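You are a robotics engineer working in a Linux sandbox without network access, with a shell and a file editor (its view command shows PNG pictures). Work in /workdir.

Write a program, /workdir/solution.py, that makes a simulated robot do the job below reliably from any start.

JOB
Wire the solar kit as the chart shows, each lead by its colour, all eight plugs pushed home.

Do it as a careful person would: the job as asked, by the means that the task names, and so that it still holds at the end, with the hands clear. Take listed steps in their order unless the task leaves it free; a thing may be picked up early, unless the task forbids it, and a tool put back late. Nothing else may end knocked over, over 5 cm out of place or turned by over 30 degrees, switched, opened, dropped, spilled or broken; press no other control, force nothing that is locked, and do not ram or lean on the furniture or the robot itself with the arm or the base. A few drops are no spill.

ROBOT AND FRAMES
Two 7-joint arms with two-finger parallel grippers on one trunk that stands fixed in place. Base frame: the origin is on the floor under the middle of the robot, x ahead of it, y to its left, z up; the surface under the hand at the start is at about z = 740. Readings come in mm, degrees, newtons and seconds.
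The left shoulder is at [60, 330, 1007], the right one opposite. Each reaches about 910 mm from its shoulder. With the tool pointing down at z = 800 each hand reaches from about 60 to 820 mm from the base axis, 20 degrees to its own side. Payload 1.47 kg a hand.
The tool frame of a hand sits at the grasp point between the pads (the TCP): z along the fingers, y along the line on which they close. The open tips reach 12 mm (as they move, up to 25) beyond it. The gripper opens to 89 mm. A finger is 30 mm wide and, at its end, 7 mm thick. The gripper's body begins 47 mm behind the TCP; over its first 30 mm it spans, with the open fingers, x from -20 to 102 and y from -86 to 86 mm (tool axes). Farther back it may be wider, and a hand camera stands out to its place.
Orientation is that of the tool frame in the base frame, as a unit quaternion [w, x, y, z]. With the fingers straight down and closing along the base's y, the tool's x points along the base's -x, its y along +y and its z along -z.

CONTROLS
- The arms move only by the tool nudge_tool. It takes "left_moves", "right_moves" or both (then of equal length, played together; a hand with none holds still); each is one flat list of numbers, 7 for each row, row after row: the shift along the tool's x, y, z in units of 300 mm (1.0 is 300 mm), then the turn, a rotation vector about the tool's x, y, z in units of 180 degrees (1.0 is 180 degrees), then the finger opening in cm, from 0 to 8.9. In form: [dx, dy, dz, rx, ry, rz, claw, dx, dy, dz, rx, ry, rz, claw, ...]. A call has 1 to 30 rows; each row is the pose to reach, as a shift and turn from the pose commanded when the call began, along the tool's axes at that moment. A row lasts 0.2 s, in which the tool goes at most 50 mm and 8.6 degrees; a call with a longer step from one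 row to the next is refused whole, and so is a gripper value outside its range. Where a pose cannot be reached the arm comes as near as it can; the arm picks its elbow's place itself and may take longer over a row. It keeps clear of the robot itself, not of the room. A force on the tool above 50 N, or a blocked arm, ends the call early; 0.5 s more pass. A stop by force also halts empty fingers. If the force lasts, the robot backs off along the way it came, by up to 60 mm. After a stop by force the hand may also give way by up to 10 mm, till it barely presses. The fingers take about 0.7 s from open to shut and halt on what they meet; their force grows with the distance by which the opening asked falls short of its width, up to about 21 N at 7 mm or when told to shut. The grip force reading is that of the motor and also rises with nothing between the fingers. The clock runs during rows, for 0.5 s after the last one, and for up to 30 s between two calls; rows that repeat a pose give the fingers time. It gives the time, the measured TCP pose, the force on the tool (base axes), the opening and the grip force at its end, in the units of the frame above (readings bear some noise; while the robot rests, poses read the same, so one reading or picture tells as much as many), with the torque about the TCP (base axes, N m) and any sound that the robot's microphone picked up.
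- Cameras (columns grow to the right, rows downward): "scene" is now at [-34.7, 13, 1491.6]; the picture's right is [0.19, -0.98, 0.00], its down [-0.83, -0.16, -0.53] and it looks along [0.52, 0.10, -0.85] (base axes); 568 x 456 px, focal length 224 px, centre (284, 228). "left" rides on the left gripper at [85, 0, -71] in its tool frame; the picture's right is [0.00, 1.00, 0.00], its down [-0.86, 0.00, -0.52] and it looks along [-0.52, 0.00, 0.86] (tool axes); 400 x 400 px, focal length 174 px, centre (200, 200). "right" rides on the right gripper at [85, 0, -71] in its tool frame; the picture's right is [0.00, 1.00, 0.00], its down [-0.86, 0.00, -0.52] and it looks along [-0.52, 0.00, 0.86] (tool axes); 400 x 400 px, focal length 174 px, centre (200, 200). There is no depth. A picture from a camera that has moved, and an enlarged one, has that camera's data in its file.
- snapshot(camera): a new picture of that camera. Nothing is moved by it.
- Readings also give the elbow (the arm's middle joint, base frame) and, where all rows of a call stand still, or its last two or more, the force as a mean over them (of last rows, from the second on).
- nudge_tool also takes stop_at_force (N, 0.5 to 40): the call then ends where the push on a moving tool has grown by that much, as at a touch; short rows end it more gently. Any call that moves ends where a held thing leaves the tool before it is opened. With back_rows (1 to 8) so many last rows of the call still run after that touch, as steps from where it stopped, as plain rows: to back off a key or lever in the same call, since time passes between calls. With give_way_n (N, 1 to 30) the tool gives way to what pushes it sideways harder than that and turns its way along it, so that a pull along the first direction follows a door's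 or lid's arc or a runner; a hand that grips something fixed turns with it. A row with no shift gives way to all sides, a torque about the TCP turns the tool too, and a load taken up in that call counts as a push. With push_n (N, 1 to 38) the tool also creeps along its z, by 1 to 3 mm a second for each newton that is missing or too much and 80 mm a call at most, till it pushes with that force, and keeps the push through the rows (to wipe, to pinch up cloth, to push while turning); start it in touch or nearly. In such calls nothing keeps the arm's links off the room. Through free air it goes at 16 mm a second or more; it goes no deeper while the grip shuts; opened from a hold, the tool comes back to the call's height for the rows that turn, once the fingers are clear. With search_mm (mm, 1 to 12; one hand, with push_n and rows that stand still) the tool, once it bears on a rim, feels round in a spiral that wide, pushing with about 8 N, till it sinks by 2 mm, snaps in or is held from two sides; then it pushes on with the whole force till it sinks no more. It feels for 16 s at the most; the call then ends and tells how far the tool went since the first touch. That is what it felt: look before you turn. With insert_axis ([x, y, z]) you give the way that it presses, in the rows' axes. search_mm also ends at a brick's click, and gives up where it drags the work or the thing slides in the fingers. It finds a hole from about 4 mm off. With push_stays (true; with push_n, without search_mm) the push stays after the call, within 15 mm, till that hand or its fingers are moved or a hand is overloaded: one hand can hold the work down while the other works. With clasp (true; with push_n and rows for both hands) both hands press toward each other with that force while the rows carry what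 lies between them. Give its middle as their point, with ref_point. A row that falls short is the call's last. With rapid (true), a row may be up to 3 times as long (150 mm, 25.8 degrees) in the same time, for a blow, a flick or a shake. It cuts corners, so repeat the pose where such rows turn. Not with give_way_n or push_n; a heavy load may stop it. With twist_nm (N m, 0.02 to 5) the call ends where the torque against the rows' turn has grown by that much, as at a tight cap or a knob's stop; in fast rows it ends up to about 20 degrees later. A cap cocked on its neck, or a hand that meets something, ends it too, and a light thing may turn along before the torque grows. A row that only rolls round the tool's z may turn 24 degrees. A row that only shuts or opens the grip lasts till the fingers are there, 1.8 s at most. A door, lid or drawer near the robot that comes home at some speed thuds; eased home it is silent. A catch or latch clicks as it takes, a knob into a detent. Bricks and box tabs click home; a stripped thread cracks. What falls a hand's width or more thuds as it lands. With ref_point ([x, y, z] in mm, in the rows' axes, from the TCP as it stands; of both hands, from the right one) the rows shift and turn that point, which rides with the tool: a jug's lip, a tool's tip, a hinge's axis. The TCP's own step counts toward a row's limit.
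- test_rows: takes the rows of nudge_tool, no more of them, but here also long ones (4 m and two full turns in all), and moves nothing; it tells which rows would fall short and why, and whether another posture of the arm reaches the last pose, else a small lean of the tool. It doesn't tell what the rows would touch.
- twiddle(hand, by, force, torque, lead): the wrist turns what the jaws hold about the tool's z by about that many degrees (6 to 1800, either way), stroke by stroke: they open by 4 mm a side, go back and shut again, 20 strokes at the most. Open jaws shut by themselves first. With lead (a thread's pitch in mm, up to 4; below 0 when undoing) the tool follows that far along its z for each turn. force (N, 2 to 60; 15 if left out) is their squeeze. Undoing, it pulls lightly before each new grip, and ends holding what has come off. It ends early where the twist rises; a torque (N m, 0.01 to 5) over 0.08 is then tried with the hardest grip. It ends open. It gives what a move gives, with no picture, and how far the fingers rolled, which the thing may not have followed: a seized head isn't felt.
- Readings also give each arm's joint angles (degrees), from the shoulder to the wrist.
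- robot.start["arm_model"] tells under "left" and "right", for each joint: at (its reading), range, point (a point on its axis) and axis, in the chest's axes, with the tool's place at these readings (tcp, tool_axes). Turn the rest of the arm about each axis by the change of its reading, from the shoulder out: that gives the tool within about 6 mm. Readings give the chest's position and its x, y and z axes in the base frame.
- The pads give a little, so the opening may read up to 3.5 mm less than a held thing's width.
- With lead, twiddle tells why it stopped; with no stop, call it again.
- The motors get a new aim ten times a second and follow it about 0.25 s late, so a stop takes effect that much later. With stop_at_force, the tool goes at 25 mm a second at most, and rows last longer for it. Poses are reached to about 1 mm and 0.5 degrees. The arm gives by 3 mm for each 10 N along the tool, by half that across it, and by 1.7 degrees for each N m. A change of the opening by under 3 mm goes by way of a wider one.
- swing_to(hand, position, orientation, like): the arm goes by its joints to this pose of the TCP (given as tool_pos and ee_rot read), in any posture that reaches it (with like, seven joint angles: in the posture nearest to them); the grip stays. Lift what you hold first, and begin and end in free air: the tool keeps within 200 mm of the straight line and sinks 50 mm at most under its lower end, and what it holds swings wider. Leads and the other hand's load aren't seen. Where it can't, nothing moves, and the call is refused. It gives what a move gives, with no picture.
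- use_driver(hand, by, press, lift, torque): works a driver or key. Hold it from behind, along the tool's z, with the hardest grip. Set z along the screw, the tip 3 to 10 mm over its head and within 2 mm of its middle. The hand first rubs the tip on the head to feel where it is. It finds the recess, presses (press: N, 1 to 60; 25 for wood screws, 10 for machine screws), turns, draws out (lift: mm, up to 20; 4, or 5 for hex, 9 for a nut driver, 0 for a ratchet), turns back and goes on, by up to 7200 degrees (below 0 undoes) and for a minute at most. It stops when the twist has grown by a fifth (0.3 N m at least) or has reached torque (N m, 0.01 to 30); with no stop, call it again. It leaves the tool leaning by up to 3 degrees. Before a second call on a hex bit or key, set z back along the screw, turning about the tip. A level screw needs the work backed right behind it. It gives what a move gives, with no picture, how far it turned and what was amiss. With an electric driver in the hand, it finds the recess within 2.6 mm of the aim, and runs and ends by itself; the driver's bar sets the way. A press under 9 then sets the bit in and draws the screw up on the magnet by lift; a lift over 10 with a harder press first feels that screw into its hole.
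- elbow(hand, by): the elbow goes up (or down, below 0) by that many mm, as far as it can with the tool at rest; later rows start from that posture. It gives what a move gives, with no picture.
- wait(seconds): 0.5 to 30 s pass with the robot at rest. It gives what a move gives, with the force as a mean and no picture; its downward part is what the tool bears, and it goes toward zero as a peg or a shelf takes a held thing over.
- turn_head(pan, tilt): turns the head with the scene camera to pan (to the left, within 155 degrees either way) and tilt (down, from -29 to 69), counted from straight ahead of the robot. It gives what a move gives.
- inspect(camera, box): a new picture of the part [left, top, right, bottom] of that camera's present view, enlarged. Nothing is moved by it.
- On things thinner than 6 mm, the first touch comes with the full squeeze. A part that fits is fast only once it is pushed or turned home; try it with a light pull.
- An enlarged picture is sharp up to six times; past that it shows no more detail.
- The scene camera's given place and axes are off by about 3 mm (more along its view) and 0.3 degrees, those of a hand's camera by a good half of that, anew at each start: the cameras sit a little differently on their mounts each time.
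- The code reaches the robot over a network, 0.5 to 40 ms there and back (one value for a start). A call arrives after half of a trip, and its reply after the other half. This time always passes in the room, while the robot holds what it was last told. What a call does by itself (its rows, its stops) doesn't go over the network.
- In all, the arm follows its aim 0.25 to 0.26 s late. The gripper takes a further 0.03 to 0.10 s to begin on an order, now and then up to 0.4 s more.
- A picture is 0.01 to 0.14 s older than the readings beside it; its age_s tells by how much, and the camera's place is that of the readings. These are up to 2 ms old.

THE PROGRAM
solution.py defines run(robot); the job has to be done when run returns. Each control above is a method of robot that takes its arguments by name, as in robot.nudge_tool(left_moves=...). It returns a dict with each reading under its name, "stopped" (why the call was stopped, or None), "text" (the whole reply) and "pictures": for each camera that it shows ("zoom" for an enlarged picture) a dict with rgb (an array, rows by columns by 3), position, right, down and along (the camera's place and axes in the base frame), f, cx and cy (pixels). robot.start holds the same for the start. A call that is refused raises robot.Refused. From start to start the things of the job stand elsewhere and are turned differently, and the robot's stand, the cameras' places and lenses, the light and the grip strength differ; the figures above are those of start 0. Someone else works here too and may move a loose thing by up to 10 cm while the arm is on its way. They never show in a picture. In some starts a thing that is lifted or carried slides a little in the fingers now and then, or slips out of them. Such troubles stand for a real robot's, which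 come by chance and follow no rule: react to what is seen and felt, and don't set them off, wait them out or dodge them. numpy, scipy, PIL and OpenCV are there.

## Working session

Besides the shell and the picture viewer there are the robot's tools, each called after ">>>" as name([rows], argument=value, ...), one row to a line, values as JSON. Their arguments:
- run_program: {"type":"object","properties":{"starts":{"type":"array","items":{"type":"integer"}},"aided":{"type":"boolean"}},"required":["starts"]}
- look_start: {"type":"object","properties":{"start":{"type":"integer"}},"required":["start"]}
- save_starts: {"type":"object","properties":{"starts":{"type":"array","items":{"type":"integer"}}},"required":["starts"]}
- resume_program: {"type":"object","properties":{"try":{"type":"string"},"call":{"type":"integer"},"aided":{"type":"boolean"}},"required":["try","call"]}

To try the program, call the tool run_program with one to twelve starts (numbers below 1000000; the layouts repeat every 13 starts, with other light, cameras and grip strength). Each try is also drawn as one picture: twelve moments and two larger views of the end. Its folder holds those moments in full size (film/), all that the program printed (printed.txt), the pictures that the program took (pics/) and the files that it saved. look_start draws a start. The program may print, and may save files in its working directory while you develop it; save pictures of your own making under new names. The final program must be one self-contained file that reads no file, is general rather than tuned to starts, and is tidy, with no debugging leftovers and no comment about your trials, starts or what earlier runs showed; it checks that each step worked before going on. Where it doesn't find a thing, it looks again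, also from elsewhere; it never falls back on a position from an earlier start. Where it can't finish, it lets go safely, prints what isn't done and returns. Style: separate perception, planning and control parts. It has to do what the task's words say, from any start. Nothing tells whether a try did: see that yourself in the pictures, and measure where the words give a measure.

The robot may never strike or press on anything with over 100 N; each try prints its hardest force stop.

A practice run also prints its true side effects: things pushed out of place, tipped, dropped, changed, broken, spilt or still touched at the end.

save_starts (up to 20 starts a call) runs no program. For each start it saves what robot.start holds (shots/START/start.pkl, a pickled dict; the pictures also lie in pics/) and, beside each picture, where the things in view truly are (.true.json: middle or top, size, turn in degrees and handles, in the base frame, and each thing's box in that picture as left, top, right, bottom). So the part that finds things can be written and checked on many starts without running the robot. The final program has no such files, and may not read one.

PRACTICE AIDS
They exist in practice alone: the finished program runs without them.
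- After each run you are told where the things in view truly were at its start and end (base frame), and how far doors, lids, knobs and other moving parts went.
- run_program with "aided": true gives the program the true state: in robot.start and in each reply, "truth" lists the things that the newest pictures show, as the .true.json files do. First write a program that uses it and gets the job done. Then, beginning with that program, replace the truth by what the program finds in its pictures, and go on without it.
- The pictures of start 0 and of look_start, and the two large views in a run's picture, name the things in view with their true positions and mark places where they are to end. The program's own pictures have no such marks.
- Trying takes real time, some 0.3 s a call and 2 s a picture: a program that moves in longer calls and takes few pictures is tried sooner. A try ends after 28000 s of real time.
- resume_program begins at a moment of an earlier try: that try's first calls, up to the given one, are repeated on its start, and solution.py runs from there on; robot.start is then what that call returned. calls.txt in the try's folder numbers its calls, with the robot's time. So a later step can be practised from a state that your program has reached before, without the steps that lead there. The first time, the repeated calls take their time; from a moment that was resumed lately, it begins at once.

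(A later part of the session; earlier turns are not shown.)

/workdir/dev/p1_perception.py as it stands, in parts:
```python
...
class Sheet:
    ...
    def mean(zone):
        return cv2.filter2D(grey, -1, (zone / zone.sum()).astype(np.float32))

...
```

```bash
cd /workdir/dev; cat p1_perception.py
```

```text
# ======================================================================================
# Perception
# ======================================================================================

# Colours of the leads and of what is none, as multiples of the bench mat's colour.
LEAD_TINTS = (("red", (2.3, 0.47, 0.5)), ("white", (2.95, 1.65, 1.9)), ("blue", (0.75, 0.72, 1.4)),
              ("orange", (2.95, 1.05, 0.57)), ("orange", (3.4, 1.05, 0.27)))
OTHER_TINTS = ((0.8, 0.47, 0.6), (0.4, 0.25, 0.3), (0.2, 0.14, 0.16), (2.3, 1.15, 0.14))
MAT, OTHER = len(COLOURS), len(COLOURS) + 1
WARM = ("red", "orange")

# Colours of the chart's bars, as multiples of its paper's colour.
BAR_TINTS = {"red": (0.8, 0.2, 0.2), "white": (1.0, 1.0, 1.0),
             "blue": (0.2, 0.4, 0.8), "orange": (1.05, 0.6, 0.2)}

GLYPHS = {"1": ("..#..", "###..", "..#..", "..#..", "..#..", "..#..", "#####"),
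          "2": (".###.", "#...#", "...##", "..##.", ".##..", "##...", "#####"),
          "3": (".###.", "#...#", "....#", "..##.", "....#", "#...#", ".###."),
          "A": ("..#..", "..#..", ".#.#.", ".#.#.", ".###.", "#...#", "#...#"),
          "B": ("####.", "#...#", "#...#", "####.", "#...#", "#...#", "####."),
          "C": (".###.", "#...#", "#....", "#....", "#....", "#...#", ".###.")}


def interpolate(image, pixels):
    """The image's values at an array (rows, columns, 2) of pixel places; 0 outside."""
    pixels = np.asarray(pixels, np.float32)
    return cv2.remap(image, pixels[..., 0], pixels[..., 1], cv2.INTER_LINEAR)


class View:
    """A picture with its camera."""

    def __init__(self, picture):
        self.rgb = np.asarray(picture["rgb"], np.float32)
        self.eye = np.asarray(picture["position"], float)
        self.axes = np.array([picture["right"], picture["down"], picture["along"]], float)
        self.focal = float(picture["f"])
        self.middle = np.array([picture["cx"], picture["cy"]], float) - 0.5
        self.size = np.array(self.rgb.shape[1::-1])

    def project(self, points):
        local = (points - self.eye) @ self.axes.T
        return self.middle + self.focal * local[..., :2] / np.maximum(local[..., 2:], 1.0)

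    def rays(self, pixels):
        slope = (np.asarray(pixels, float) - self.middle) / self.focal
        return unit(slope @ self.axes[:2] + self.axes[2])

    def hit(self, pixels, point, normal):
        """Where the rays of these pixels meet a plane."""
        rays = self.rays(pixels)
        return self.eye + rays * ((point - self.eye) @ normal / (rays @ normal))[..., None]

    def margin(self, points):
        """How many pixels inside the picture's border points lie."""
        pixels = self.project(points)
        return np.minimum(pixels, self.size - 1 - pixels).min(axis=-1)

    def pixels_per_mm(self, point):
        return self.focal / ((point - self.eye) @ self.axes[2])


class Sheet:
    """A rectangle in space, drawn straight-on from one or more views."""

    def __init__(self, views, corner, across, down, size, step):
        self.corner, self.step = corner, step
        self.axes = np.array([across, down])
        columns, rows = np.meshgrid(np.arange(size[0] / step), np.arange(size[1] / step))
        self.points = self.world(np.dstack([columns, rows]))
        self.rgb = np.zeros(self.points.shape, np.float32)
        best = np.zeros(columns.shape)
        for view in views:
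            margin = view.margin(self.points)
            better = margin > best
            self.rgb[better] = interpolate(view.rgb, view.project(self.points))[better]
            best = np.maximum(best, margin)

    def world(self, cells):
        return self.corner + self.step * np.asarray(cells, float) @ self.axes

    def cells(self, points):
        return (points - self.corner) @ self.axes.T / self.step

    def look_up(self, layer, points):
        """The values that a layer of this sheet has at an array of points."""
        cells = np.moveaxis(self.cells(points), -1, 0)
        return ndimage.map_coordinates(layer, cells[::-1], order=0, mode="nearest")


# ---- The kit and its chart -----------------------------------------------------------

def yellow_mask(rgb):
    red, green, blue = np.moveaxis(rgb, -1, 0)
    return (red > 0.9 * green) & (green > 0.75 * red) & (blue < 0.5 * green) & (green > 50)


def find_kit(view):
    """The kit's front, from the lower edge of the yellow battery unit; None if it isn't seen."""
    count, blobs, stats, middles = cv2.connectedComponentsWithStats(
        yellow_mask(view.rgb).astype(np.uint8))
    for blob in sorted(range(1, count), key=lambda k: -stats[k, cv2.CC_STAT_AREA]):
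        middle = view.hit(middles[blob], (BENCH_Z + 70) * UP, UP)
        side = np.sqrt(stats[blob, cv2.CC_STAT_AREA]) / view.pixels_per_mm(middle)
        if not (250 < np.hypot(*middle[:2]) < 1000 and 110 < side < 260):
            continue
        mask = blobs == blob
        columns = np.flatnonzero(mask.any(axis=0))
        rows = len(mask) - 0.5 - mask[::-1, columns].argmax(axis=0)
        edge = view.hit(np.column_stack([columns, rows]), BENCH_Z * UP, UP)
        kept = edge
        for tolerance in (12, 6, 3):
            line = cv2.fitLine(kept[:, :2].astype(np.float32), cv2.DIST_L1, 0, 0.01, 0.01).ravel()
            inward = np.array([line[1], -line[0], 0.0])
            kept = edge[np.abs((edge[:, :2] - line[2:]) @ inward[:2]) < tolerance]
            if len(kept) < len(edge) / 2:
                break
        else:
            foot = kept.mean(axis=0)
            return Kit(foot, inward * np.sign(inward @ foot))
    return None


def disc_contrast(sheet):
    """How much darker than its surround, on every side, a socket's disc at each cell is."""
    grey = sheet.rgb.max(axis=2)
    reach = int(1.6 * SOCKET_RADIUS / sheet.step)
    down, across = np.mgrid[-reach:reach + 1, -reach:reach + 1] * sheet.step / SOCKET_RADIUS
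    radius, angle = np.hypot(across, down), np.degrees(np.arctan2(across, down))

    def mean(zone):
        return cv2.filter2D(grey, -1, (zone / zone.sum()).astype(np.float32))

    contrasts = []
    for side in (-108, -36, 36, 108):
        sector = np.abs(angle - side) < 36
        disc = mean(sector & (radius > 0.55) & (radius < 0.95))
        surround = mean(sector & (radius > 1.05) & (radius < 1.45))
        contrasts.append((surround - disc) / (surround + disc + 20))
    return np.min(contrasts, axis=0)


def find_sockets(views, kit):
    """The eight labelled sockets in the kit's front; empty if they aren't all seen."""
    sheet = Sheet(views, kit.place(0, 500, 120), -kit.left, -UP, (1000, 120), 0.5)
    contrast = disc_contrast(sheet)
    on_unit, on_devices = [], []
    for _ in range(len(UNIT_LABELS + DEVICE_LABELS)):
        row, column = np.unravel_index(contrast.argmax(), contrast.shape)
        if contrast[row, column] < 0.15:
            return []
        cv2.circle(contrast, (int(column), int(row)), int(25 / sheet.step), 0, -1)
        position = sheet.world((column, row))
        centres = [disc_centre(view, position, kit.inward) for view in views]
        position = next((centre for centre in centres if centre is not None), position)
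        label = Sheet(views, position + 24 * kit.left + 32 * UP, -kit.left, -UP, (48, 22), 0.25)
        group = on_unit if yellow_mask(label.rgb).mean() > 0.3 else on_devices
        group.append((position, last_word(label.rgb, 0.25 * len(label.rgb))))
    sockets = []
    for group, labels in ((on_unit, UNIT_LABELS), (on_devices, DEVICE_LABELS)):
        names = name_words([word for _, word in group], labels)
        if not names:
            return []
        sockets += [Socket(name, position) for name, (position, _) in zip(names, group)]
    return sorted(sockets, key=lambda socket: -socket.position @ kit.left)


def last_word(rgb, least_height):
    """The ink of the last word in a line of dark print, cut out tightly; None if there is none."""
    grey = rgb[..., :2].mean(axis=2)
    paper = np.percentile(grey, 75)
    ink = np.clip((paper - grey) / max(paper - np.percentile(grey, 2), 1.0), 0, 1)
    marks, _ = ndimage.label(ink > 0.5)
    letters = [(rows, columns) for rows, columns in ndimage.find_objects(marks)
               if rows.stop - rows.start >= least_height and rows.start > 0
               and columns.start > 0 and columns.stop < ink.shape[1]]
    if not letters:
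        return None
    letters.sort(key=lambda letter: -letter[1].stop)
    rows, columns = letters[0]
    first = columns.start
    for _, letter in letters[1:]:
        if first - letter.stop > 0.33 * (rows.stop - rows.start):
            break
        first = min(first, letter.start)
    return ink[rows, first:columns.stop]


def likeness(word, label):
    """How well a word's ink matches a label: by shape for one letter, by length for a word."""
    is_long = word.shape[1] > 1.7 * word.shape[0]
    if label not in GLYPHS or is_long:
        return float(is_long and label not in GLYPHS)
    glyph = np.array([[mark == "#" for mark in row] for row in GLYPHS[label]], float)
    small = cv2.resize(word, glyph.shape[::-1], interpolation=cv2.INTER_AREA)
    return float(np.corrcoef(small.ravel(), glyph.ravel())[0, 1])


def name_words(words, labels):
    """Gives each word one of the labels; empty if they can't be read."""
    if len(words) != len(labels) or any(word is None for word in words):
        return []
    scores = np.nan_to_num([[likeness(word, label) for label in labels] for word in words])
    rows, columns = linear_sum_assignment(scores, maximize=True)
    return [labels[k] for k in columns] if scores[rows, columns].min() > 0.3 else []


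def chart_boxes(rgb, darkness):
    """The insides of the chart's framed fields, as (left, top, width, height)."""
    grey = rgb.min(axis=2)
    paper = cv2.blur(cv2.morphologyEx(grey, cv2.MORPH_CLOSE, np.ones((21, 21))), (9, 9))
    _, _, stats, _ = cv2.connectedComponentsWithStats(
        (grey > darkness * paper).astype(np.uint8), connectivity=4)
    return [(x, y, w, h) for x, y, w, h, area in stats[1:]
            if 0.1 < w / rgb.shape[1] < 0.3 and 1.8 < w / h < 4.5 and area > 0.5 * w * h]


def read_chart(view, kit):
    """The colour that the chart asks for at each label; empty if it can't be read."""
    sheet = Sheet([view], kit.place(-180, 260, 460), -kit.left, -UP, (680, 400), 0.7)
    for darkness in (0.8, 0.88, 0.7):
        boxes = sorted(chart_boxes(sheet.rgb, darkness))
        if len(boxes) == 2 * len(COLOURS):
            break
    else:
        return {}
    sides = [sorted(side, key=lambda box: box[1]) for side in (boxes[:4], boxes[4:])]
    misfits = []
    for (x, y, w, h), (end_x, end_y, _, end_h) in zip(*sides):
        paper = np.percentile(sheet.rgb[y:y + h, x:x + w], 75, axis=(0, 1))
        lines = [np.linspace((x + w + 10, y + share * h), (end_x - 10, end_y + share * end_h), 40)
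                 for share in np.linspace(0.1, 0.9, 17)]
        tints = np.median(interpolate(sheet.rgb, lines), axis=1) / paper
        tint = tints[(np.ptp(tints, axis=1) + 0.1 * tints.max(axis=1)).argmax()]
        misfits.append([np.linalg.norm(tint - BAR_TINTS[colour]) for colour in COLOURS])
    colours = [COLOURS[k] for k in linear_sum_assignment(misfits)[1]]
    wiring = {}
    for side, labels in zip(sides, (UNIT_LABELS, DEVICE_LABELS)):
        words = [last_word(sheet.rgb[y + 2:y + h - 2, x + 2:x + w - 2], 0.25 * h)
                 for x, y, w, h in side]
        wiring.update(zip(name_words(words, labels), colours))
    return wiring if len(wiring) == 2 * len(COLOURS) else {}


# ---- Outlines fitted to edges --------------------------------------------------------

def edges_near(image, pixels, normals, reach):
    """For each pixel the offset along its normal of the image's steepest fall, and that slope."""
    offsets = np.arange(-np.ceil(reach) - 1.5, np.ceil(reach) + 2, 0.5)
    profiles = interpolate(image, pixels[:, None] + offsets[:, None] * normals[:, None])
    slopes = -2 * ndimage.gaussian_filter1d(profiles, 1.6, axis=1, order=1)
    peak = 2 + slopes[:, 2:-2].argmax(axis=1)
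    before, best, after = (slopes[np.arange(len(peak)), peak + k] for k in (-1, 0, 1))
    shift = 0.5 * (before - after) / np.minimum(before - 2 * best + after, -1e-6)
    return offsets[peak] + 0.5 * np.clip(shift, -1, 1), best


def fit_outline(outline, count, pictures, reaches):
    """Fits the parameters of a bright thing's outline to the edges in some (view, image) pairs.

    outline(parameters, view) gives points on it and points just outside it. Its `count`
    parameters are expected between -1 and 1; edges are sought within each of `reaches` (mm) in
    turn. Returns the parameters and, for each picture, which points lie on an edge.
    """
    def misses(parameters, targets):
        return [((view.project(outline(parameters, view)[0]) - found) * normals).sum(axis=1) / scale
                for view, found, normals, scale, _ in targets]

    def residuals(parameters, targets, slack):
        miss = np.concatenate(misses(parameters, targets)) * np.hstack([t[-1] for t in targets])
        forgiving = slack * np.sign(miss) * np.sqrt(np.log1p((miss / slack) ** 2))
        return np.concatenate([forgiving, 0.3 * parameters])

    parameters = np.zeros(count)
    for reach in reaches:
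        targets = []
        for view, image in pictures:
            points, outside = outline(parameters, view)
            pixels, scale = view.project(points), view.pixels_per_mm(points.mean(axis=0))
            normals = unit(view.project(outside) - pixels)
            offsets, strengths = edges_near(image, pixels, normals, reach * scale)
            usable = (strengths > 2) & (view.margin(points) > reach * scale + 3)
            targets.append((view, pixels + offsets[:, None] * normals, normals, scale, usable))
        parameters = least_squares(residuals, parameters, args=(targets, reach / 5), max_nfev=20).x
    on_edge = [target[-1] & (np.abs(miss) < max(0.4, 0.6 / target[3]))
               for miss, target in zip(misses(parameters, targets), targets)]
    return parameters, on_edge


def disc_centre(view, guess, inward, degrees=360):
    """A socket's centre in the plane of a guess, from the top of its rim; None if unclear."""
    plane = np.array([left_of(inward), UP])
    angles = np.radians(np.arange(5, degrees, 10) - degrees / 2)
    rim = SOCKET_RADIUS * np.column_stack([np.sin(angles), np.cos(angles)]) @ plane

    def outline(parameters, _):
        points = guess + 3 * parameters[:2] @ plane + rim * (1 + 0.05 * parameters[2])
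        return points, points + 0.01 * rim

    if view.margin(guess + 1.5 * rim).min() < 0:
        return None
    parameters, (on_edge,) = fit_outline(outline, 3, [(view, -view.rgb.max(axis=2))], (2.0, 1.0))
    return guess + 3 * parameters[:2] @ plane if on_edge.mean() > 0.6 else None


def triangulate_socket(views, guess, inward):
    """A socket's place from two or more views; None if they don't agree on one."""
    rays = []
    for view in views:
        sheet = Sheet([view], guess + 32 * (left_of(inward) + UP), -left_of(inward), -UP,
                      (64, 64), 0.5)
        contrast = disc_contrast(sheet) * (np.linalg.norm(sheet.points - guess, axis=2) < 18)
        if contrast.max() > 0.15:
            centre = disc_centre(view, sheet.points.reshape(-1, 3)[contrast.argmax()], inward)
            if centre is not None:
                rays.append((view.eye, unit(centre - view.eye)))
    if len(rays) < 2:
        return None
    across = [np.eye(3) - np.outer(ray, ray) for _, ray in rays]
    point = np.linalg.solve(sum(across), sum(m @ eye for m, (eye, _) in zip(across, rays)))
    miss = max(np.linalg.norm(m @ (point - eye)) for m, (eye, _) in zip(across, rays))
    return point if miss < 1.2 and np.linalg.norm(point - guess) < 25 else None


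# Which of a plug's outline points belong to its front rim, its flanks and its rear.
RIM, FLANKS, REAR = slice(0, 15), slice(15, 31), slice(31, None)


def plug_outline(plug, view):
    """Points on the outline of a plug seen from behind, and points just outside it."""
    side = unit(np.cross(plug.axis, view.eye - plug.centre))
    top = np.cross(side, plug.axis)
    sight = unit(plug.centre - view.eye)
    # A rim is seen as an ellipse, whose normals lean toward the plug's axis.
    ahead = unit(plug.axis - (plug.axis @ sight) * sight) / max(abs(plug.axis @ sight), 0.2)

    def arc(along, radius, degrees):
        cos, sin = np.cos(np.radians(degrees))[:, None], np.sin(np.radians(degrees))[:, None]
        return plug.at(along) + radius * (cos * top + sin * side), cos * ahead + sin * side

    def line(ends, radii, sign, count):
        spine = np.linspace(plug.at(ends[0]), plug.at(ends[1]), count)
        width = sign * np.linspace(*radii, count)[:, None]
        return spine + width * side, np.tile(sign * side, (count, 1))

    parts = [arc(PLUG_FRONT - 1.8, PLUG_RADIUS, np.linspace(-63, 63, 15))]
    for sign in (1, -1):
        parts.append(line((PLUG_REAR + 2, PLUG_FRONT - 4), (PLUG_RADIUS, PLUG_RADIUS), sign, 8))
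    for sign in (1, -1):
        parts += [arc(PLUG_REAR + 0.5, PLUG_RADIUS, sign * np.linspace(105, 138, 4)),
                  line((PLUG_TAIL + 4, PLUG_TAIL + 1), (SLEEVE_RADIUS + 0.5, SLEEVE_RADIUS), sign, 3),
                  arc(PLUG_TAIL + 0.5, SLEEVE_RADIUS, sign * np.linspace(105, 130, 3))]
    points, outward = (np.vstack(part) for part in zip(*parts))
    return points, points + 0.01 * outward


def lead_signal(view, colour):
    """An image in which a lead of this colour is brighter than the bench and the devices."""
    red, green, blue = np.moveaxis(view.rgb, -1, 0)
    if colour == "white":
        return view.rgb.min(axis=2)
    if colour == "blue":
        return np.maximum(blue - green, -0.2 * blue)
    return red - green


def fit_plug(plug, views, shifts, yaw, pitch):
    """Fits a plug that may be off by about these vectors, and by these turns about its front.

    Returns the fitted plug and the shares of its front rim, flanks and rear found on edges.
    """
    turns = np.radians([yaw * left_of(plug.axis), pitch * UP])

    def moved(parameters):
        axis = unit(plug.axis + parameters[:2] @ turns)
        front = plug.at(PLUG_FRONT) + parameters[2:] @ np.array(shifts)
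        return Plug(plug.colour, front - PLUG_FRONT * axis, axis)

    pictures = [(view, lead_signal(view, plug.colour)) for view in views]
    parameters, on_edge = fit_outline(lambda values, view: plug_outline(moved(values), view),
                                      2 + len(shifts), pictures, (3.0, 2.0, 1.0, 1.0))
    shares = [np.mean([found[part] for found in on_edge]) for part in (RIM, FLANKS, REAR)]
    return moved(parameters), shares


def measure_lying_plug(guess, views):
    """The exact pose of a plug on the bench, or None; two views also give its height."""
    level = [5 * guess.axis, 5 * left_of(guess.axis)]
    front, tail = guess.at(PLUG_FRONT), guess.at(PLUG_TAIL)
    best, least_score = None, 1.6
    # A cable that arches up lifts the plug's tail.
    for lift in (0, 8, 16):
        axis = unit(front - views[0].hit(views[0].project(tail), tail + lift * UP, UP))
        plug = Plug(guess.colour, front - PLUG_FRONT * axis, axis)
        plug, shares = fit_plug(plug, views[:1], level, yaw=10, pitch=1)
        if len(views) > 1:
            plug, shares = fit_plug(plug, views, level + [5 * UP], yaw=10, pitch=6)
        if sum(shares) > least_score:
            best, least_score = plug, sum(shares) + 0.15
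    return best


def measure_held_plug(expected, view):
    """The pose of a plug between the fingers; None if it is far from the expected one."""
    left = left_of(expected.axis)
    across_sight = unit(np.cross(left, expected.centre - view.eye))
    shifts = [3 * left, 3 * across_sight]
    plug, (rim, flanks, rear) = fit_plug(expected, [view], shifts, yaw=0.5, pitch=1)
    return plug if rim > 0.5 and flanks + rear > 0.4 else None


def measure_plugged_plug(seated, view):
    """The pose of a plug in its socket and how far it is from home; None if it isn't seen."""
    mouth = disc_centre(view, seated.at(PLUG_FRONT), seated.axis, degrees=180)
    if mouth is None:
        return None
    guess = Plug(seated.colour, mouth - (PLUG_FRONT + 1) * seated.axis, seated.axis)
    plug, (rim, flanks, _) = fit_plug(guess, [view], [5 * seated.axis, left_of(seated.axis)],
                                      yaw=4, pitch=6)
    gap = (mouth - plug.at(PLUG_FRONT)) @ seated.axis + SOCKET_RECESS
    return (plug, gap) if rim > 0.45 and flanks > 0.45 else None


# ---- The bench -----------------------------------------------------------------------

def mat_colour(rgb):
    red, green, blue = np.moveaxis(rgb, -1, 0)
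    mat = rgb[(green > 1.3 * red) & (green > 1.03 * blue) & (green < 1.7 * blue) & (green > 35)]
    if len(mat) < 100:
        raise Setback("the bench isn't in the picture")
    return np.median(mat, axis=0)


def classify(rgb, mat):
    """Each pixel's class, given the mat's colour: an index into COLOURS, MAT or OTHER."""
    def features(tints):
        red, green, blue = np.moveaxis(np.log(np.asarray(tints, np.float32) + 0.05), -1, 0)
        return np.stack([red - green, blue - green, 0.25 * (red + green + blue)], axis=-1)

    samples = [(MAT, np.full(3, light)) for light in (0.4, 0.6, 0.8, 1.0, 1.3)]
    samples += [(OTHER, tint) for tint in OTHER_TINTS]
    for colour, tint in LEAD_TINTS:
        index, tint = COLOURS.index(colour), np.array(tint)
        samples += [(index, light * tint) for light in (0.6, 0.8, 1.0, 1.25)]
        samples.append((index, 0.7 * tint + 0.2))
    classes, tints = zip(*samples)
    known = features(tints)
    nearness = features(rgb / mat) @ known.T - 0.5 * (known ** 2).sum(axis=1)
    return np.array(classes, np.uint8)[nearness.argmax(axis=-1)]


def zone(ahead, left, step=2.0):
    """A grid of (ahead, left) offsets that fills a rectangle."""
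    spans = [np.linspace(low, high, int((high - low) / step) + 1) for low, high in (ahead, left)]
    return np.dstack(np.meshgrid(*spans)).reshape(-1, 2)


def classes_on(view, plug, offsets):
    """The classes that a view shows at (ahead, left) offsets from a plug's middle."""
    points = plug.centre + offsets @ (plug.axis, left_of(plug.axis))
    return classify(interpolate(view.rgb, view.project(points)), mat_colour(view.rgb))


def shows_plug(views, plug):
    """Whether a seated plug's colour is seen all along it, up to where it hides the dark socket."""
    view = max(views, key=lambda view: view.margin(plug.centre))
    offsets = [zone((along, along + 6), (-3, 3), 1.5) for along in (-10, 0, PLUG_FRONT - 6)]
    is_own = classes_on(view, plug, np.array(offsets)) == COLOURS.index(plug.colour)
    return bool(is_own.mean(axis=1).min() > 0.3)


def is_crossed(view, plug):
    """Whether a close view shows another lead across a plug; red and orange can look alike."""
    classes = classes_on(view, plug, zone((PLUG_REAR, PLUG_FRONT + 3), (-3.5, 3.5), 0.25)[None])
    alike = WARM if plug.colour in WARM else (plug.colour,)
    foreign = [index for index, colour in enumerate(COLOURS) if colour not in alike]
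    return np.isin(classes, foreign).mean() > 0.03


class Bench(Sheet):
    """A patch of the bench seen from above, with the class of each square millimetre."""

    def __init__(self, views, middle, inward, size):
        left = left_of(inward)
        corner = at_height(middle, BENCH_Z + PLUG_RADIUS - 1) + np.dot(size, (left, inward)) / 2
        super().__init__(views, corner, -left, -inward, size, 1.0)
        mat = mat_colour(self.rgb)
        self.classes = classify(self.rgb, mat)
        # Where red or orange blurs into the green mat, the mix is a dull grey.
        warm = sum(self.layer(colour) for colour in WARM) > 0
        grey = (self.classes == OTHER) | (self.layer("white") > 0)
        grey &= self.rgb[..., 1] < 1.2 * mat[1]
        self.classes[grey] = np.where(ndimage.binary_dilation(warm, iterations=3), MAT, OTHER)[grey]

    def layer(self, colour):
        return (self.classes == COLOURS.index(colour)).astype(np.float32)

    def clutter(self, but=None, width=3):
        """The layer of all that is at least so wide and isn't mat or a lead of the colour `but`."""
        free = self.classes == MAT
        if but:
            free |= self.classes == COLOURS.index(but)
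        shape = cv2.getStructuringElement(cv2.MORPH_ELLIPSE, (width, width))
        return cv2.morphologyEx((~free).astype(np.float32), cv2.MORPH_OPEN, shape)

    def cover(self, layer, centres, yaws, offsets):
        """The mean of a layer over a zone laid at each centre with each yaw."""
        ahead = np.array([heading(yaw) for yaw in yaws])
        turned = offsets[:, :1, None] * ahead + offsets[:, 1:, None] * left_of(ahead)
        return self.look_up(layer, centres[:, None, None] + turned).mean(axis=1)

    def plugs(self, colour):
        """The plugs of a colour that lie on the bench, the clearest first."""
        own = self.layer(colour)
        thick = cv2.blur(own, (9, 9)) > 0.45
        thick[1::2], thick[:, 1::2] = False, False
        centres = self.points[thick]
        if not len(centres):
            return []
        # Other leads may hide a part of the plug.
        likely = np.maximum(own, 0.6 * (self.classes < MAT))
        yaws = np.arange(-180, 180, 7.5)
        beside = zone((-14, 20), (9, 12), 3)
        body = self.cover(likely, centres, yaws, zone((-14, 16), (-4.5, 4.5), 3))
        scores = (body - self.cover(own, centres, yaws, np.vstack([beside, beside * (1, -1)]))
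                  + 0.3 * self.cover(likely, centres, yaws, zone((-30, -18), (-1, 1)))
                  - 0.3 * self.cover(own, centres, yaws, zone((21, 31), (-2, 2))))
        scores[body < 0.65] = 0
        plugs = []
        while scores.max() > 0.7 and len(plugs) < 4:
            index, turn = np.unravel_index(scores.argmax(), scores.shape)
            centre = at_height(centres[index], BENCH_Z + PLUG_RADIUS)
            plugs.append(Plug(colour, centre, heading(yaws[turn])))
            along, aside = np.array([plugs[-1].axis, left_of(plugs[-1].axis)]) @ (centres - centre).T
            scores[(-45 < along) & (along < 26) & (np.abs(aside) < 10)] = 0
        return plugs

    def follow_cable(self, plug, length, stride=5.0):
        """Points along a plug's cable, a stride apart, as far as it can be followed."""
        own = cv2.GaussianBlur(self.layer(plug.colour), (0, 0), 1.0)
        turns = np.arange(-36, 37, 4.0)
        path, yaw, unseen = [plug.at(PLUG_TAIL)], yaw_of(-plug.axis), 0
        while len(path) * stride <= length and unseen < 4:
            seen = self.cover(own, path[-1][None], yaw + turns, zone((3, 13), (0, 0)))[0]
            best = (seen - 0.003 * np.abs(turns)).argmax()
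            unseen = 0 if seen[best] > 0.25 else unseen + 1
            yaw += 0 if unseen else turns[best]
            path.append(path[-1] + stride * heading(yaw))
        return np.array(path[:len(path) - unseen])

    def leads_over(self, plug):
        """The colours of the leads that run over a plug's half of its cable."""
        path = self.follow_cable(plug, CABLE_LENGTH / 2)
        points = np.linspace(path[:-1], path[1:], 5, endpoint=False)
        hidden = self.look_up(cv2.blur(self.layer(plug.colour), (3, 3)), points) < 0.2
        classes = self.look_up(self.classes, points)[hidden]
        return {colour for index, colour in enumerate(COLOURS) if (classes == index).sum() > 1}
```

```bash
cd /workdir/dev; cat dbg.py inj.py lg.sh sh2.py sm.py; ls ../runs 2>/dev/null | tail -30; ls ..
```

```text
# ---- DEBUG ----
import functools as _ft, traceback as _tb, json as _json
np.set_printoptions(precision=1, suppress=True, linewidth=250)
_LOG = open('log.txt', 'w'); _N = [0]
def _log(*a):
    _LOG.write(' '.join(str(x) for x in a) + '\n'); _LOG.flush()
def _fmt(v):
    if isinstance(v, Plug): return 'Plug(%s %s yaw %.1f pitch %.1f)' % (v.colour, v.centre, yaw_of(v.axis), np.degrees(np.arcsin(v.axis[2])))
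    if isinstance(v, Task): return 'Task(%s -> %s)' % (_fmt(v.plug), v.socket.label)
    if isinstance(v, Socket): return 'Socket(%s %s %s)' % (v.label, v.position, v.seen_by)
    if isinstance(v, Hand): return v.side
    if isinstance(v, Pose): return 'Pose(%s)' % v.position
    if isinstance(v, (list, tuple)): return '[' + ', '.join(_fmt(x) for x in v) + ']'
    if isinstance(v, (float, np.floating)): return '%.3f' % v
    if isinstance(v, (np.ndarray, bool, np.bool_, int, str, type(None))): return str(v)
    return '.'
def _trace(f, enter=False):
    @_ft.wraps(f)
    def g(*a, **k):
        if enter: _log('>>', f.__name__, _fmt(a))
        try: r = f(*a, **k)
        except Setback as e:
            _log('!!', f.__name__, e); raise
        if not enter: _log('  =', f.__name__, _fmt(a), '->', _fmt(r))
        return r
    return g
for _n in 'fit_plug measure_lying_plug measure_held_plug measure_plugged_plug triangulate_socket push_in pin_is_caught'.split():
    if _n != 'crowding' and _n != 'clears_devices': globals()[_n] = _trace(globals()[_n])
_can = lies_free
def lies_free(b, p):
    r = _can(b, p)
    if not r: _log('  = no room', _fmt(p))
    return r
_sh = shifts
def shifts(*a):
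    r = _sh(*a); _log('  = shifts', len(r), ' | '.join('%.0f %s %s->%s' % (s.cost, 'lift' if s.widths is PLUG_WIDTHS else 'tow', s.grip.position[:2], s.route[-1].position[:2]) for s in r[:3])); return r
_oc = order_costs
def order_costs(b, t, k):
    r = _oc(b, t, k); _log('  = order', ' '.join('%s:%.1f' % (x.socket.label, c) for x, c in zip(t, r))); return r
for _n in 'plug_in secure make_room put_down search work'.split():
    setattr(Wiring, _n, _trace(getattr(Wiring, _n), True))
_survey = Wiring.survey
def _s(self):
    _survey(self); _log('  filled', ' '.join(s.label for s in self.kit.sockets if s.filled))
Wiring.survey = _s
_call = Rig.call
def _c(self, control, **a):
    r = _call(self, control, **a); _N[0] += 1
    side = a.get('hand') or next((s for s in SIDES if s + '_moves' in a), None)
    if control == 'test_rows': _log('#%d test' % _N[0], side, r['text'][:200].replace('\n', ' '))
    elif side:
        extra = [l for l in r['text'].split('\n') if not l.startswith(('left_', 'right_', 'clock', 'chest', 'head')) and 'joints allow' not in l and 'stops so far' not in l]
        _log('#%d' % _N[0], control[:5], side[0], 't%.1f' % r['clock'], 'n%d' % (len(a.get(side + '_moves', [])) // 7), np.array(r[side + '_tool_pos']), 'F', np.array(r[side + '_ft_force']), 'w', r[side + '_width'], r[side + '_grasp_force'], 'J', np.round(r[side + '_joint angles']).astype(int), r['stopped'] or '', extra or '')
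    else:
        _log('#%d' % _N[0], control, a.get('camera', ''))
        if r.get('truth'):
            _log('      truth', '; '.join('%s %s y%s t%s' % (t['name'][:1], t['centre'], t['yaw'] + 90, t.get('tilt')) for t in r['truth'] if 'plug' in t['name']))
    return r
Rig.call = _c
_run = run
def run(robot):
    try: _run(robot)
    except Exception:
        _log(_tb.format_exc()); raise
    print('clock', robot.wait(seconds=0.5)['clock'])


# ---- FAULT INJECTION (dev only) ----
import random as _r
_rng = _r.Random()
_F = {'weak': 0.3, 'drop': 0.2, 'slide': 0.2, 'repush': 0.5}
_pick = Wiring.pick_up
def _pick2(self, hand, guess):
    held = _pick(self, hand, guess)
    x = _rng.random()
    if x < _F['weak']:
        _log('INJECT weak'); hand.set_fingers(8.5)
    elif x < _F['weak'] + _F['drop']:
        socket = next(t.socket for t in self._tasks if t.plug is guess)
        route = carry_route(hand.goal, held, socket.seen_by[hand.side], self.kit)
        k = _rng.random()
        _log('INJECT drop', k)
        hand.move(route[0], route[0].toward(route[1], min(1, 1.3 * k)), speed=CARRY_SPEED)
        hand.set_fingers(OPEN)
        raise Setback('injected drop')
    elif x < _F['weak'] + _F['drop'] + _F['slide']:
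        d = np.array([_rng.uniform(-5, 5), 0, _rng.uniform(-4, 4)]); a = _rng.uniform(-10, 10)
        _log('INJECT slide', d, a)
        R = Rotation.from_euler('y', a, degrees=True).as_matrix()
        held = Plug(held.colour, held.centre + d, R @ held.axis)
    return held
Wiring.pick_up = _pick2
_next = Wiring.next_step
def _next2(self, tasks):
    self._tasks = tasks
    return _next(self, tasks)
Wiring.next_step = _next2
_sec = Wiring.secure
def _sec2(self, hand, socket):
    global GOOD_GAP
    GOOD_GAP = -9 if _rng.random() < _F['repush'] else 0.7
    return _sec(self, hand, socket)
Wiring.secure = _sec2
_init = Wiring.__init__
def _init2(self, robot):
    _init(self, robot); _rng.seed(int(abs(robot.start['left_tool_pos'][0] * 1000 + robot.start['pictures']['scene']['rgb'].sum())))
Wiring.__init__ = _init2
#!/bin/bash
# lg.sh run from to : compact log between call numbers
awk -v a=$2 -v b=$3 '/^#/{n=substr($1,2)+0} n>=a&&n<=b' /workdir/runs/$1/log.txt | grep -v "^      truth\|fit_plug\|triangulate_socket \[\[\.\]" | sed 's/ J \[[^]]*\]//; s/Plug//g; s/  */ /g; s/\[\., \.\], \.//; s/\[\.\], \.//' | cut -c1-${4:-200}
import sys
from util import *
ims=[];S=int(sys.argv[2])
for a in sys.argv[3:]:
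    if '_' in a: run=a;continue
    im=cv2.imread(picmap(run)[int(a)])
    im=cv2.resize(im,(int(im.shape[1]*S/im.shape[0]),S),interpolation=cv2.INTER_AREA if S<im.shape[0] else cv2.INTER_CUBIC)
    cv2.putText(im,run[-2:]+' #'+a,(4,18),0,0.6,(0,255,255),2);ims.append(im)
sheet(ims,'../v.png',int(sys.argv[1]),bgr=True)
# summary of runs: steps and setbacks
import sys,re,glob
for run in sys.argv[1:]:
  for d in sorted(glob.glob(f'../runs/{run}*/'),key=lambda d:int(re.findall(r'\d+',d)[-1])):
    L=open(d+'log.txt').read().split('\n');out=[];n=0;t=0
    for l in L:
        g=re.match(r'#(\d+)',l)
        if g:
            n=g[1];h=re.search(r' t(\d+)\.',l)
            if h:t=h[1]
        g=re.match(r'>> (plug_in|make_room) \[\., (\w)\w+, Task\(Plug\((\w).*-> (\w)',l)
        if g: out.append(('' if g[1]=='plug_in' else 'MOVE%s:'%n)+g[3]+g[4])
        if l.startswith('!! ') and not l.startswith('!! put_down') and 'injected' not in l: out.append('[#%s %s]'%(n,l.split(' ',2)[2]))
        if l.startswith('  = push_in') and l.endswith('False'): out.append('[#%s nosnap]'%n)
        if l.startswith('INJECT'): out.append('<%s %s>'%(l.split()[1],n))
        if l.startswith('>> search'): out.append('SEARCH')
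        if l.startswith('Traceback'): out.append('EXC')
    gaps=re.findall(r'= measure_plugged_plug .*, (\S+)\]$','\n'.join(L),re.M)
    print(d.split('/')[-2],'t'+str(t),' '.join(out),'| gaps',' '.join('%.1f'%float(g) for g in gaps))
013_start32
013_start33
013_start34
013_start35
013_start36
013_start37
014_start193032
014_start420275
014_start424494
014_start435383
014_start49546
014_start611040
014_start633642
014_start648920
014_start793524
014_start799393
014_start88484
014_start903281
015_start137410
015_start337700
015_start37436
015_start445915
015_start464799
015_start544344
015_start62871
015_start635967
015_start801417
015_start826593
015_start833090
015_start901
dev
pics
runs
shots
solution.py
start0
v.png
v0.png
v1.png
v2.png
```

```bash
cd /workdir/dev; ./lg.sh 015_start635967 28 75 220; echo ......; ./lg.sh 015_start635967 380 460 220
```

```text
#28 nudge l t26.0 n2 [567.4 242.6 769.1] F [-0.5 -0.2 0.2] w 21.6 0.0 
#29 nudge l t27.1 n2 [566.4 242.2 769.3] F [-0.6 0.3 0.1] w 11.6 28.3 
#30 nudge l t34.8 n11 [586.3 325.2 813.5] F [-0.5 0.3 0.1] w 11.6 28.1 
#31 inspect left
 = measure_held_plug [(red [596.9 325.2 788.6] yaw -0.1 pitch 0.1), .] -> (red [596.6 323.5 788. ] yaw -0.2 pitch 0.2)
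#32 nudge l t36.2 n4 [605.6 327.9 805.5] F [0.5 1.3 0.5] w 11.6 28.1 
#33 nudge l t37.1 n2 [606.4 330.2 805.4] F [ 0.7 0.2 -1.1] w 11.6 27.8 
#34 nudge l t38.0 n2 [607.9 330.4 805.6] F [-0.4 0.7 -0.4] w 11.6 27.9 
#35 nudge l t38.9 n2 [608.8 330.4 805.5] F [ 0.6 -0.3 0. ] w 11.6 27.8 
#36 nudge l t39.8 n2 [609.6 330.7 805.4] F [-0.4 -0.3 0.1] w 11.6 27.7 
#37 nudge l t40.7 n2 [611. 330.3 805.4] F [-2.1 1.9 1. ] w 11.6 28.0 
#38 nudge l t41.6 n2 [611.9 330.7 805.3] F [-3.8 1.2 1.3] w 11.6 27.7 
#39 nudge l t42.5 n2 [613. 330.3 805.4] F [-5. 2.2 1.2] w 11.6 27.9 
#40 nudge l t43.4 n2 [613.6 330.6 805.6] F [-5.9 2.4 0.9] w 11.6 28.0 
#41 nudge l t44.3 n2 [614.7 330.4 805.7] F [-9.7 1.6 2.2] w 11.6 27.7 
#42 nudge l t45.2 n2 [615.2 330.5 805.8] F [-9.9 1.5 0.3] w 11.6 28.4 
#43 nudge l t46.1 n2 [616.4 330.3 805.7] F [-10.7 1.7 1.2] w 11.6 28.2 
#44 nudge l t47.0 n2 [616.5 330.3 805.8] F [-16.2 2.3 3.1] w 11.6 28.2 
#45 nudge l t48.0 n2 [616.6 330.3 805.8] F [-17.4 2.5 3.2] w 11.6 27.7 
#46 nudge l t48.9 n2 [616.7 330.3 805.9] F [-19.7 1.8 2.8] w 11.6 28.0 
 = push_in [left, (red [-2.6 -1.6 27.4] yaw 179.9 pitch 16.4), [643.4 328.4 779.9], [ 1. -0. 0.]] -> False
#47 nudge l t50.4 n5 [616.5 330.2 805.8] F [ 2.7 3.5 -1.6] w 11.6 27.5 
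#48 nudge l t51.5 n3 [616.5 330.3 805.8] F [ 0.7 0. -2.1] w 11.6 27.6 
#49 nudge l t52.6 n3 [616.5 330. 805.8] F [ 0.2 4.3 -2. ] w 11.6 28.4 
#50 nudge l t53.7 n3 [616.5 330.1 805.9] F [-0.7 2.7 -2.4] w 11.6 27.6 
 = pin_is_caught [left, [ 1. -0. 0.]] -> True
#51 nudge l t54.8 n2 [616.6 328.1 807. ] F [-2.3 -0.2 1.2] w 21.7 0.1 
>> secure [., left, Socket(PANEL [643.5 329.9 778.8] {'left': array([643.4, 328.4, 779.9])})]
#52 nudge l t56.3 n5 [584.7 326.6 839.7] F [-0.5 -0.6 0.3] w 21.7 0.1 
#53 inspect left
 = measure_plugged_plug [(red [627.4 328.4 779.9] yaw -0.0 pitch 0.0), .] -> [(red [626.6 328.5 779.9] yaw 0.4 pitch -1.5), 2.339]
#54 nudge l t57.2 n1 [588.3 326.7 815.3] F [-1.4 0.2 1.2] w 21.7 0.0 
#55 nudge l t58.5 n1 [592. 327.4 796.6] F [ 0.3 0.2 -0.2] w 21.7 0.1 
#56 nudge l t59.4 n2 [590.7 327.6 794.5] F [-0.6 0.4 -0.5] w 21.7 0.1 
#57 nudge l t60.3 n2 [590.8 328.7 794.5] F [ 0.6 -0.8 0.4] w 21.7 0.0 
#58 nudge l t61.6 n2 [590.8 328.5 794.4] F [-0.5 -1.7 0.9] w 11.5 28.1 
#59 nudge l t62.5 n2 [590.8 328.4 794.4] F [-5.3 0.2 0.5] w 11.5 27.6 
#60 nudge l t63.4 n2 [590.9 328.4 793.7] F [-6.6 1.1 0.1] w 11.5 26.9 
#61 nudge l t64.3 n2 [592.4 328.5 793.9] F [-7.7 1. 1. ] w 11.5 27.7 ['heard: snap']
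#62 nudge l t65.2 n2 [592.6 328.6 793.8] F [-7.1 -0.7 0.5] w 11.5 27.9 
#63 nudge l t66.1 n2 [593.4 328.7 793.8] F [-11. -0.5 0.4] w 11.5 28.2 
#64 nudge l t67.0 n2 [593.5 328.6 794. ] F [-14.9 -0.2 0.9] w 11.5 28.0 
 = push_in [left, (red [-30.5 -0.2 23.7] yaw 179.9 pitch 17.4), [644.9 328.7 779.5], [ 1. -0. 0.]] -> True
#65 nudge l t68.4 n4 [593.4 328.5 793.8] F [ 1.8 2.2 -0.3] w 11.5 28.4 
#66 nudge l t69.5 n2 [592.5 327.6 793.7] F [ 0.2 -1.2 0.1] w 22.2 0.0 
#67 nudge l t71.0 n5 [586.4 328.3 837.9] F [-0.4 0.7 -0.3] w 22.2 0.1 
#68 inspect left
 = measure_plugged_plug [(red [627.4 328.4 779.9] yaw -0.0 pitch 0.0), .] -> [(red [628.8 328. 779.7] yaw 2.6 pitch -0.4), 0.183]
#69 nudge l t73.9 n8 [ 330.7 429.5 1020.9] F [-0.3 -0.2 -0.1] w 22.2 0.0 
>> work [.]
#70 inspect scene
#71 inspect scene
#72 inspect scene
 filled PANEL
 = order SOLAR:2.9 1:3.9 B:3.7 2:3.1 C:3.8 3:3.9 A:10.2
#73 test left every row is in reach
>> plug_in [., left, Task((red [587.4 142. 746. ] yaw 0.0 pitch 0.0) -> SOLAR)]
#74 nudge l t78.5 n12 [585.8 207.6 861.8] F [-0.2 -0.3 -0.8] w 22.2 0.0 
#75 inspect left
......
#380 nudge l t428.6 n6 [535.2 126.9 790.7] F [0.8 0.1 0.6] w 21.8 0.0 
#381 inspect left
 = measure_lying_plug [(white [552.4 127.1 746. ] yaw 7.5 pitch 0.0), [., .]] -> (white [547.7 126.9 743.4] yaw 6.6 pitch 0.8)
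#382 nudge l t430.8 n1 [537.6 126.1 770.4] F [-0.6 0. -0.5] w 21.8 0.0 
#383 nudge l t431.7 n2 [537.6 125.1 769.6] F [0.7 0.2 0.7] w 21.8 0.0 
#384 nudge l t432.6 n2 [537.6 125. 769.6] F [ 0.3 0.3 -0.1] w 21.8 0.1 
#385 nudge l t433.6 n2 [536.5 126. 769.3] F [ 0.4 -1. 0.1] w 21.8 0.0 
#386 nudge l t434.7 n2 [536.6 126.1 769.4] F [-0.9 -0.2 0.2] w 12.2 28.0 
#387 nudge l t440.7 n9 [586.2 106.7 816.8] F [ 0.1 -0.5 -0.1] w 12.2 28.2 
#388 inspect left
 = measure_held_plug [(white [597.1 106.3 790.7] yaw 0.0 pitch 0.3), .] -> (white [597.2 105. 790.9] yaw 0.4 pitch -0.3)
#389 nudge l t442.1 n4 [604.3 108.6 807.1] F [-0.7 -0.7 -0.1] w 12.2 28.5 
#390 nudge l t443.0 n2 [605.4 109.8 805.5] F [ 0.4 0.5 -0.3] w 12.2 27.8 
#391 nudge l t443.9 n2 [606.9 109.5 805.4] F [-0.8 0.1 -0.7] w 12.2 28.2 
#392 nudge l t444.8 n2 [608.6 109.9 805.5] F [ 0.7 0.4 -0.8] w 12.2 28.3 
#393 nudge l t445.7 n2 [609.6 109.9 805.6] F [-1.7 0.4 -0.2] w 12.2 27.4 
#394 nudge l t446.6 n2 [610.8 110.2 805.6] F [-3.4 0.1 0.1] w 12.2 27.9 
#395 nudge l t447.5 n2 [611.2 110.1 805.7] F [-3.9 1.9 -0.8] w 12.2 27.6 
#396 nudge l t448.4 n2 [612.3 110.1 805.6] F [-6.1 1.4 0.2] w 12.2 28.4 
#397 nudge l t449.4 n2 [613.1 109.9 805.9] F [-7.6 2.3 1.5] w 12.2 27.6 
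#398 nudge l t450.3 n2 [613.2 110. 805.9] F [-8.2 1.7 0.4] w 12.2 27.8 
#399 nudge l t451.2 n2 [616.3 110.1 805.7] F [-8. 1.7 1.3] w 12.2 28.1 
#400 nudge l t452.1 n2 [616.4 110.2 805.8] F [-8.7 1.3 -0.9] w 12.2 27.9 
#401 nudge l t453.0 n2 [616.8 110.2 805.8] F [-10.8 0.5 -0.3] w 12.2 27.5 ['heard: snap']
#402 nudge l t453.9 n2 [616.8 110.2 805.9] F [-12.1 1.7 0.7] w 12.2 27.8 
#403 nudge l t454.8 n2 [617. 110.1 806. ] F [-15.5 2.3 0.9] w 12.2 27.9 
 = push_in [left, (white [-3.6 -1.7 27.9] yaw 179.4 pitch 15.9), [643.4 108.3 779.8], [ 1. -0. 0.]] -> True
#404 nudge l t456.1 n4 [617. 110.1 806.1] F [ 2. 2.1 -3.5] w 12.2 28.1 
#405 nudge l t457.6 n2 [617. 110. 806.2] F [ 0.5 -0.5 0. ] w 21.3 0.0 
#406 nudge l t460.5 n12 [ 332.8 428.3 1021.7] F [0.3 0.5 0. ] w 21.3 0.1 
>> work [.]
#407 inspect scene
#408 inspect scene
#409 inspect scene
 filled PANEL SOLAR 1 2 3 A B C
>> secure [., left, Socket(PANEL [643.5 329.9 778.8] {'left': array([643.4, 328.4, 779.9])})]
#410 nudge l t463.7 n12 [588.3 331.4 840.3] F [ 0.4 0.7 -0.1] w 21.3 0.0 
#411 inspect left
 = measure_plugged_plug [(red [627.4 328.4 779.9] yaw -0.0 pitch 0.0), .] -> [(red [628.7 327.6 779.8] yaw 2.3 pitch -0.3), 0.210]
>> secure [., left, Socket(SOLAR [643.4 158.8 778.6] {'left': array([643.5, 158.3, 779.6])})]
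#412 nudge l t465.9 n8 [585.6 157.1 841.2] F [ 0.2 -0.3 -0.1] w 21.3 0.1 
#413 inspect left
 = measure_plugged_plug [(red [627.5 158.4 779.6] yaw -0.0 pitch 0.0), .] -> [(red [629.1 157.5 780.3] yaw 3.0 pitch -2.1), -0.028]
>> secure [., left, Socket(1 [643.4 108.3 778.6] {'left': array([643.4, 108.3, 779.8])})]
#414 nudge l t467.7 n6 [585.4 107.6 840.6] F [ 0. -0.3 -0.1] w 21.3 0.0 
#415 inspect left
 = measure_plugged_plug [(white [627.4 108.3 779.8] yaw -0.0 pitch 0.0), .] -> [(white [628.2 108.3 779.9] yaw 0.3 pitch -0.8), 0.669]
>> secure [., left, Socket(2 [643.3 58.1 778.5] {'left': array([643.9, 58.6, 779.3])})]
#416 nudge l t469.5 n6 [584.7 58.5 839.4] F [0. 0.3 0.1] w 21.3 0.1 
#417 inspect left
 = measure_plugged_plug [(blue [627.9 58.6 779.3] yaw -0.0 pitch 0.0), .] -> [(blue [629.6 58. 779.5] yaw 2.1 pitch -1.3), -0.203]
#418 nudge l t472.5 n12 [ 332.1 431.5 1023.7] F [-0.5 -0.8 0.4] w 21.3 0.1 
#419 swing l t473.4 n0 [ 330. 430.1 1020.2] F [-1.1 -0.4 0.1] w 21.3 0.0 
>> secure [., right, Socket(3 [643.3 7.7 778.5] {'right': array([640. , 11.2, 782.2])})]
#420 nudge r t477.1 n16 [588. 6.6 838.2] F [-0.1 -0.4 0.8] w 21.8 0.0 
#421 inspect right
 = measure_plugged_plug [(orange [624. 11.2 782.2] yaw -0.0 pitch 0.0), .] -> [(orange [625.8 11.1 782.1] yaw 0.1 pitch 0.0), -0.277]
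>> secure [., right, Socket(A [643.2 -92.9 778.3] {'right': array([640.5, -88.8, 781.6])})]
#422 nudge r t479.1 n7 [587.9 -92. 838.8] F [ 0.2 -0.1 0. ] w 21.8 0.0 
#423 inspect right
 = measure_plugged_plug [(orange [624.5 -88.8 781.6] yaw -0.0 pitch 0.0), .] -> [(orange [626.1 -88.7 781.5] yaw -0.5 pitch 1.3), -0.057]
>> secure [., right, Socket(B [ 643.2 -163.4 778.3] {'right': array([ 640.2, -159. , 781.8])})]
#424 nudge r t480.9 n6 [ 586.5 -164. 838.4] F [ 0.1 0.3 -0.6] w 21.8 0.1 
#425 inspect right
 = measure_plugged_plug [(white [ 624.2 -159. 781.8] yaw -0.0 pitch 0.0), .] -> [(white [ 625.7 -158.7 782.8] yaw 0.1 pitch -2.9), 0.023]
>> secure [., right, Socket(C [ 643.1 -233.8 778.3] {'right': array([ 640. , -228.8, 782.1])})]
#426 nudge r t482.7 n6 [ 587.3 -235.2 838.2] F [-1.3 -0.9 -0.4] w 21.8 0.0 
#427 inspect right
 = measure_plugged_plug [(blue [ 624. -228.8 782.1] yaw -0.0 pitch 0.0), .] -> [(blue [ 625.6 -228.6 782.5] yaw -0.5 pitch -1.9), -0.154]
#428 nudge r t485.1 n9 [ 330.4 -400.9 1020.5] F [-0.4 0.1 -0.8] w 21.8 0.2 
#429 swing r t486.2 n0 [ 330.3 -400.4 1020.1] F [ 0.8 -0.3 -0.2] w 21.8 0.1 
```

```bash
cd /workdir/runs/015_start635967; ls; cat printed.txt; ls film; grep -n "" calls.txt | tail -3
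```

```text
calls.txt
film
film.png
log.txt
pics
printed.txt
solution.py
Setback: the fingers closed to 7.0 mm.
All eight plugs are home.
clock 487.2
00_0s.png
01_21s.png
02_45s.png
03_74s.png
04_99s.png
05_124s.png
06_156s.png
07_194s.png
08_241s.png
09_320s.png
10_396s.png
11_487s.png
428:428 485.1 s nudge_tool
429:429 486.2 s swing_to
430:430 487.2 s wait
```

```bash
cd /workdir/dev; cat > t27.py <<'E'
import re,glob,numpy as np
rows=[]
for d in sorted(glob.glob('../runs/01[345]_*/')):
    st=int(re.findall(r'\d+',d)[-1]); face=640 if st%13 in (1,7) else 540
    L=open(d+'log.txt').read()
    for side in ('left','right'):
        S={}
        for m in re.finditer(r"Socket\((\w+) \[[^\]]*\] \{[^}]*'%s': array\(\[([^\]]*)\]"%side,L):
            S[m[1]]=[float(x) for x in m[2].split(',')]
        if not S: continue
        a=np.array(list(S.values()))
        # final hand x of first pushes
        ends=[];last=None;dep=[]
        for l in L.split('\n'):
            m=re.match(r'#\d+ nudge (\w) t\S+ n\d+ \[([^\]]*)\]',l)
            if m: last=(m[1],[float(x) for x in m[2].split()])
            m=re.match(r'  = push_in \[%s, Plug\(\w+ \[([^\]]*)\].*?\), \[([^\]]*)\]'%side,l)
            if m:
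                h=[float(x) for x in m[1].split()];mo=[float(x) for x in m[2].split()]
                if h[0]>-15:
                    ends.append(last[1][0]-face)
                    dep.append(last[1][0]-h[0]*np.cos(np.radians(16))+h[2]*np.sin(np.radians(16))+24-mo[0])
        rows.append((a[:,0].mean()-face,a[:,2].mean()-782,np.mean(ends),np.max(ends),np.min(dep),np.mean(dep),st))
r=np.array(rows);r=r[np.argsort(r[:,0])]
np.set_printoptions(precision=1,suppress=True,linewidth=200)
print(r[:8]);print(r[-12:]);print(r.mean(0),r.std(0))
p=np.polyfit(r[:,1],r[:,0],1);print(p,np.std(r[:,0]-np.polyval(p,r[:,1])),np.abs(r[:,0]-np.polyval(p,r[:,1])).max())
E
python t27.py
```

```text
[[    -7.1      2.7    -32.     -31.4      8.8      9.7 826593. ]
 [    -6.6      1.8    -32.     -31.2      8.4      9.1  62871. ]
 [    -4.7     -1.2    -29.1    -27.8      8.6      9.7 826593. ]
 [    -4.5      3.1    -28.3    -27.5     10.5     10.9     29. ]
 [    -4.5      1.4    -28.     -27.7      9.9     10.4 464799. ]
 [    -4.5     -0.5    -28.8    -27.6      8.7     10.      33. ]
 [    -4.4     -0.1    -28.8    -28.       9.1     10.      28. ]
 [    -4.4     -1.6    -28.1    -27.2     10.2     10.8  49546. ]]
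[[     0.2     -0.     -24.8    -24.5      9.1      9.4 445915. ]
 [     0.3      0.8    -24.2    -23.3      9.2      9.5     31. ]
 [     0.3     -1.5    -24.3    -23.6      9.2      9.7 833090. ]
 [     0.7     -0.4    -23.9    -23.6      9.3      9.6 420275. ]
 [     0.8     -0.6    -23.6    -22.9      8.3      9.4    901. ]
 [     0.9     -1.7    -24.5    -22.5      8.2      9.3     30. ]
 [     1.      -1.2    -24.3    -22.9      7.5      9.3 193032. ]
 [     1.2     -3.7    -23.8    -22.7      7.5      9.      34. ]
 [     1.3     -4.     -23.8    -22.7      8.1      9.1 544344. ]
 [     2.1     -2.     -23.     -22.8      8.7      9.1 424494. ]
 [     2.9     -3.6    -22.8    -22.2      7.1      8.9 633642. ]
 [     3.6     -2.3    -22.8    -22.3      7.4      8.  635967. ]]
[    -2.1     -0.4    -26.5    -25.6      9.1      9.9 317994.5] [     2.1      1.7      1.8      1.8      0.8      0.7 321104.9]
[-0.6 -2.3] 1.772036014984281 4.41062668901813
```

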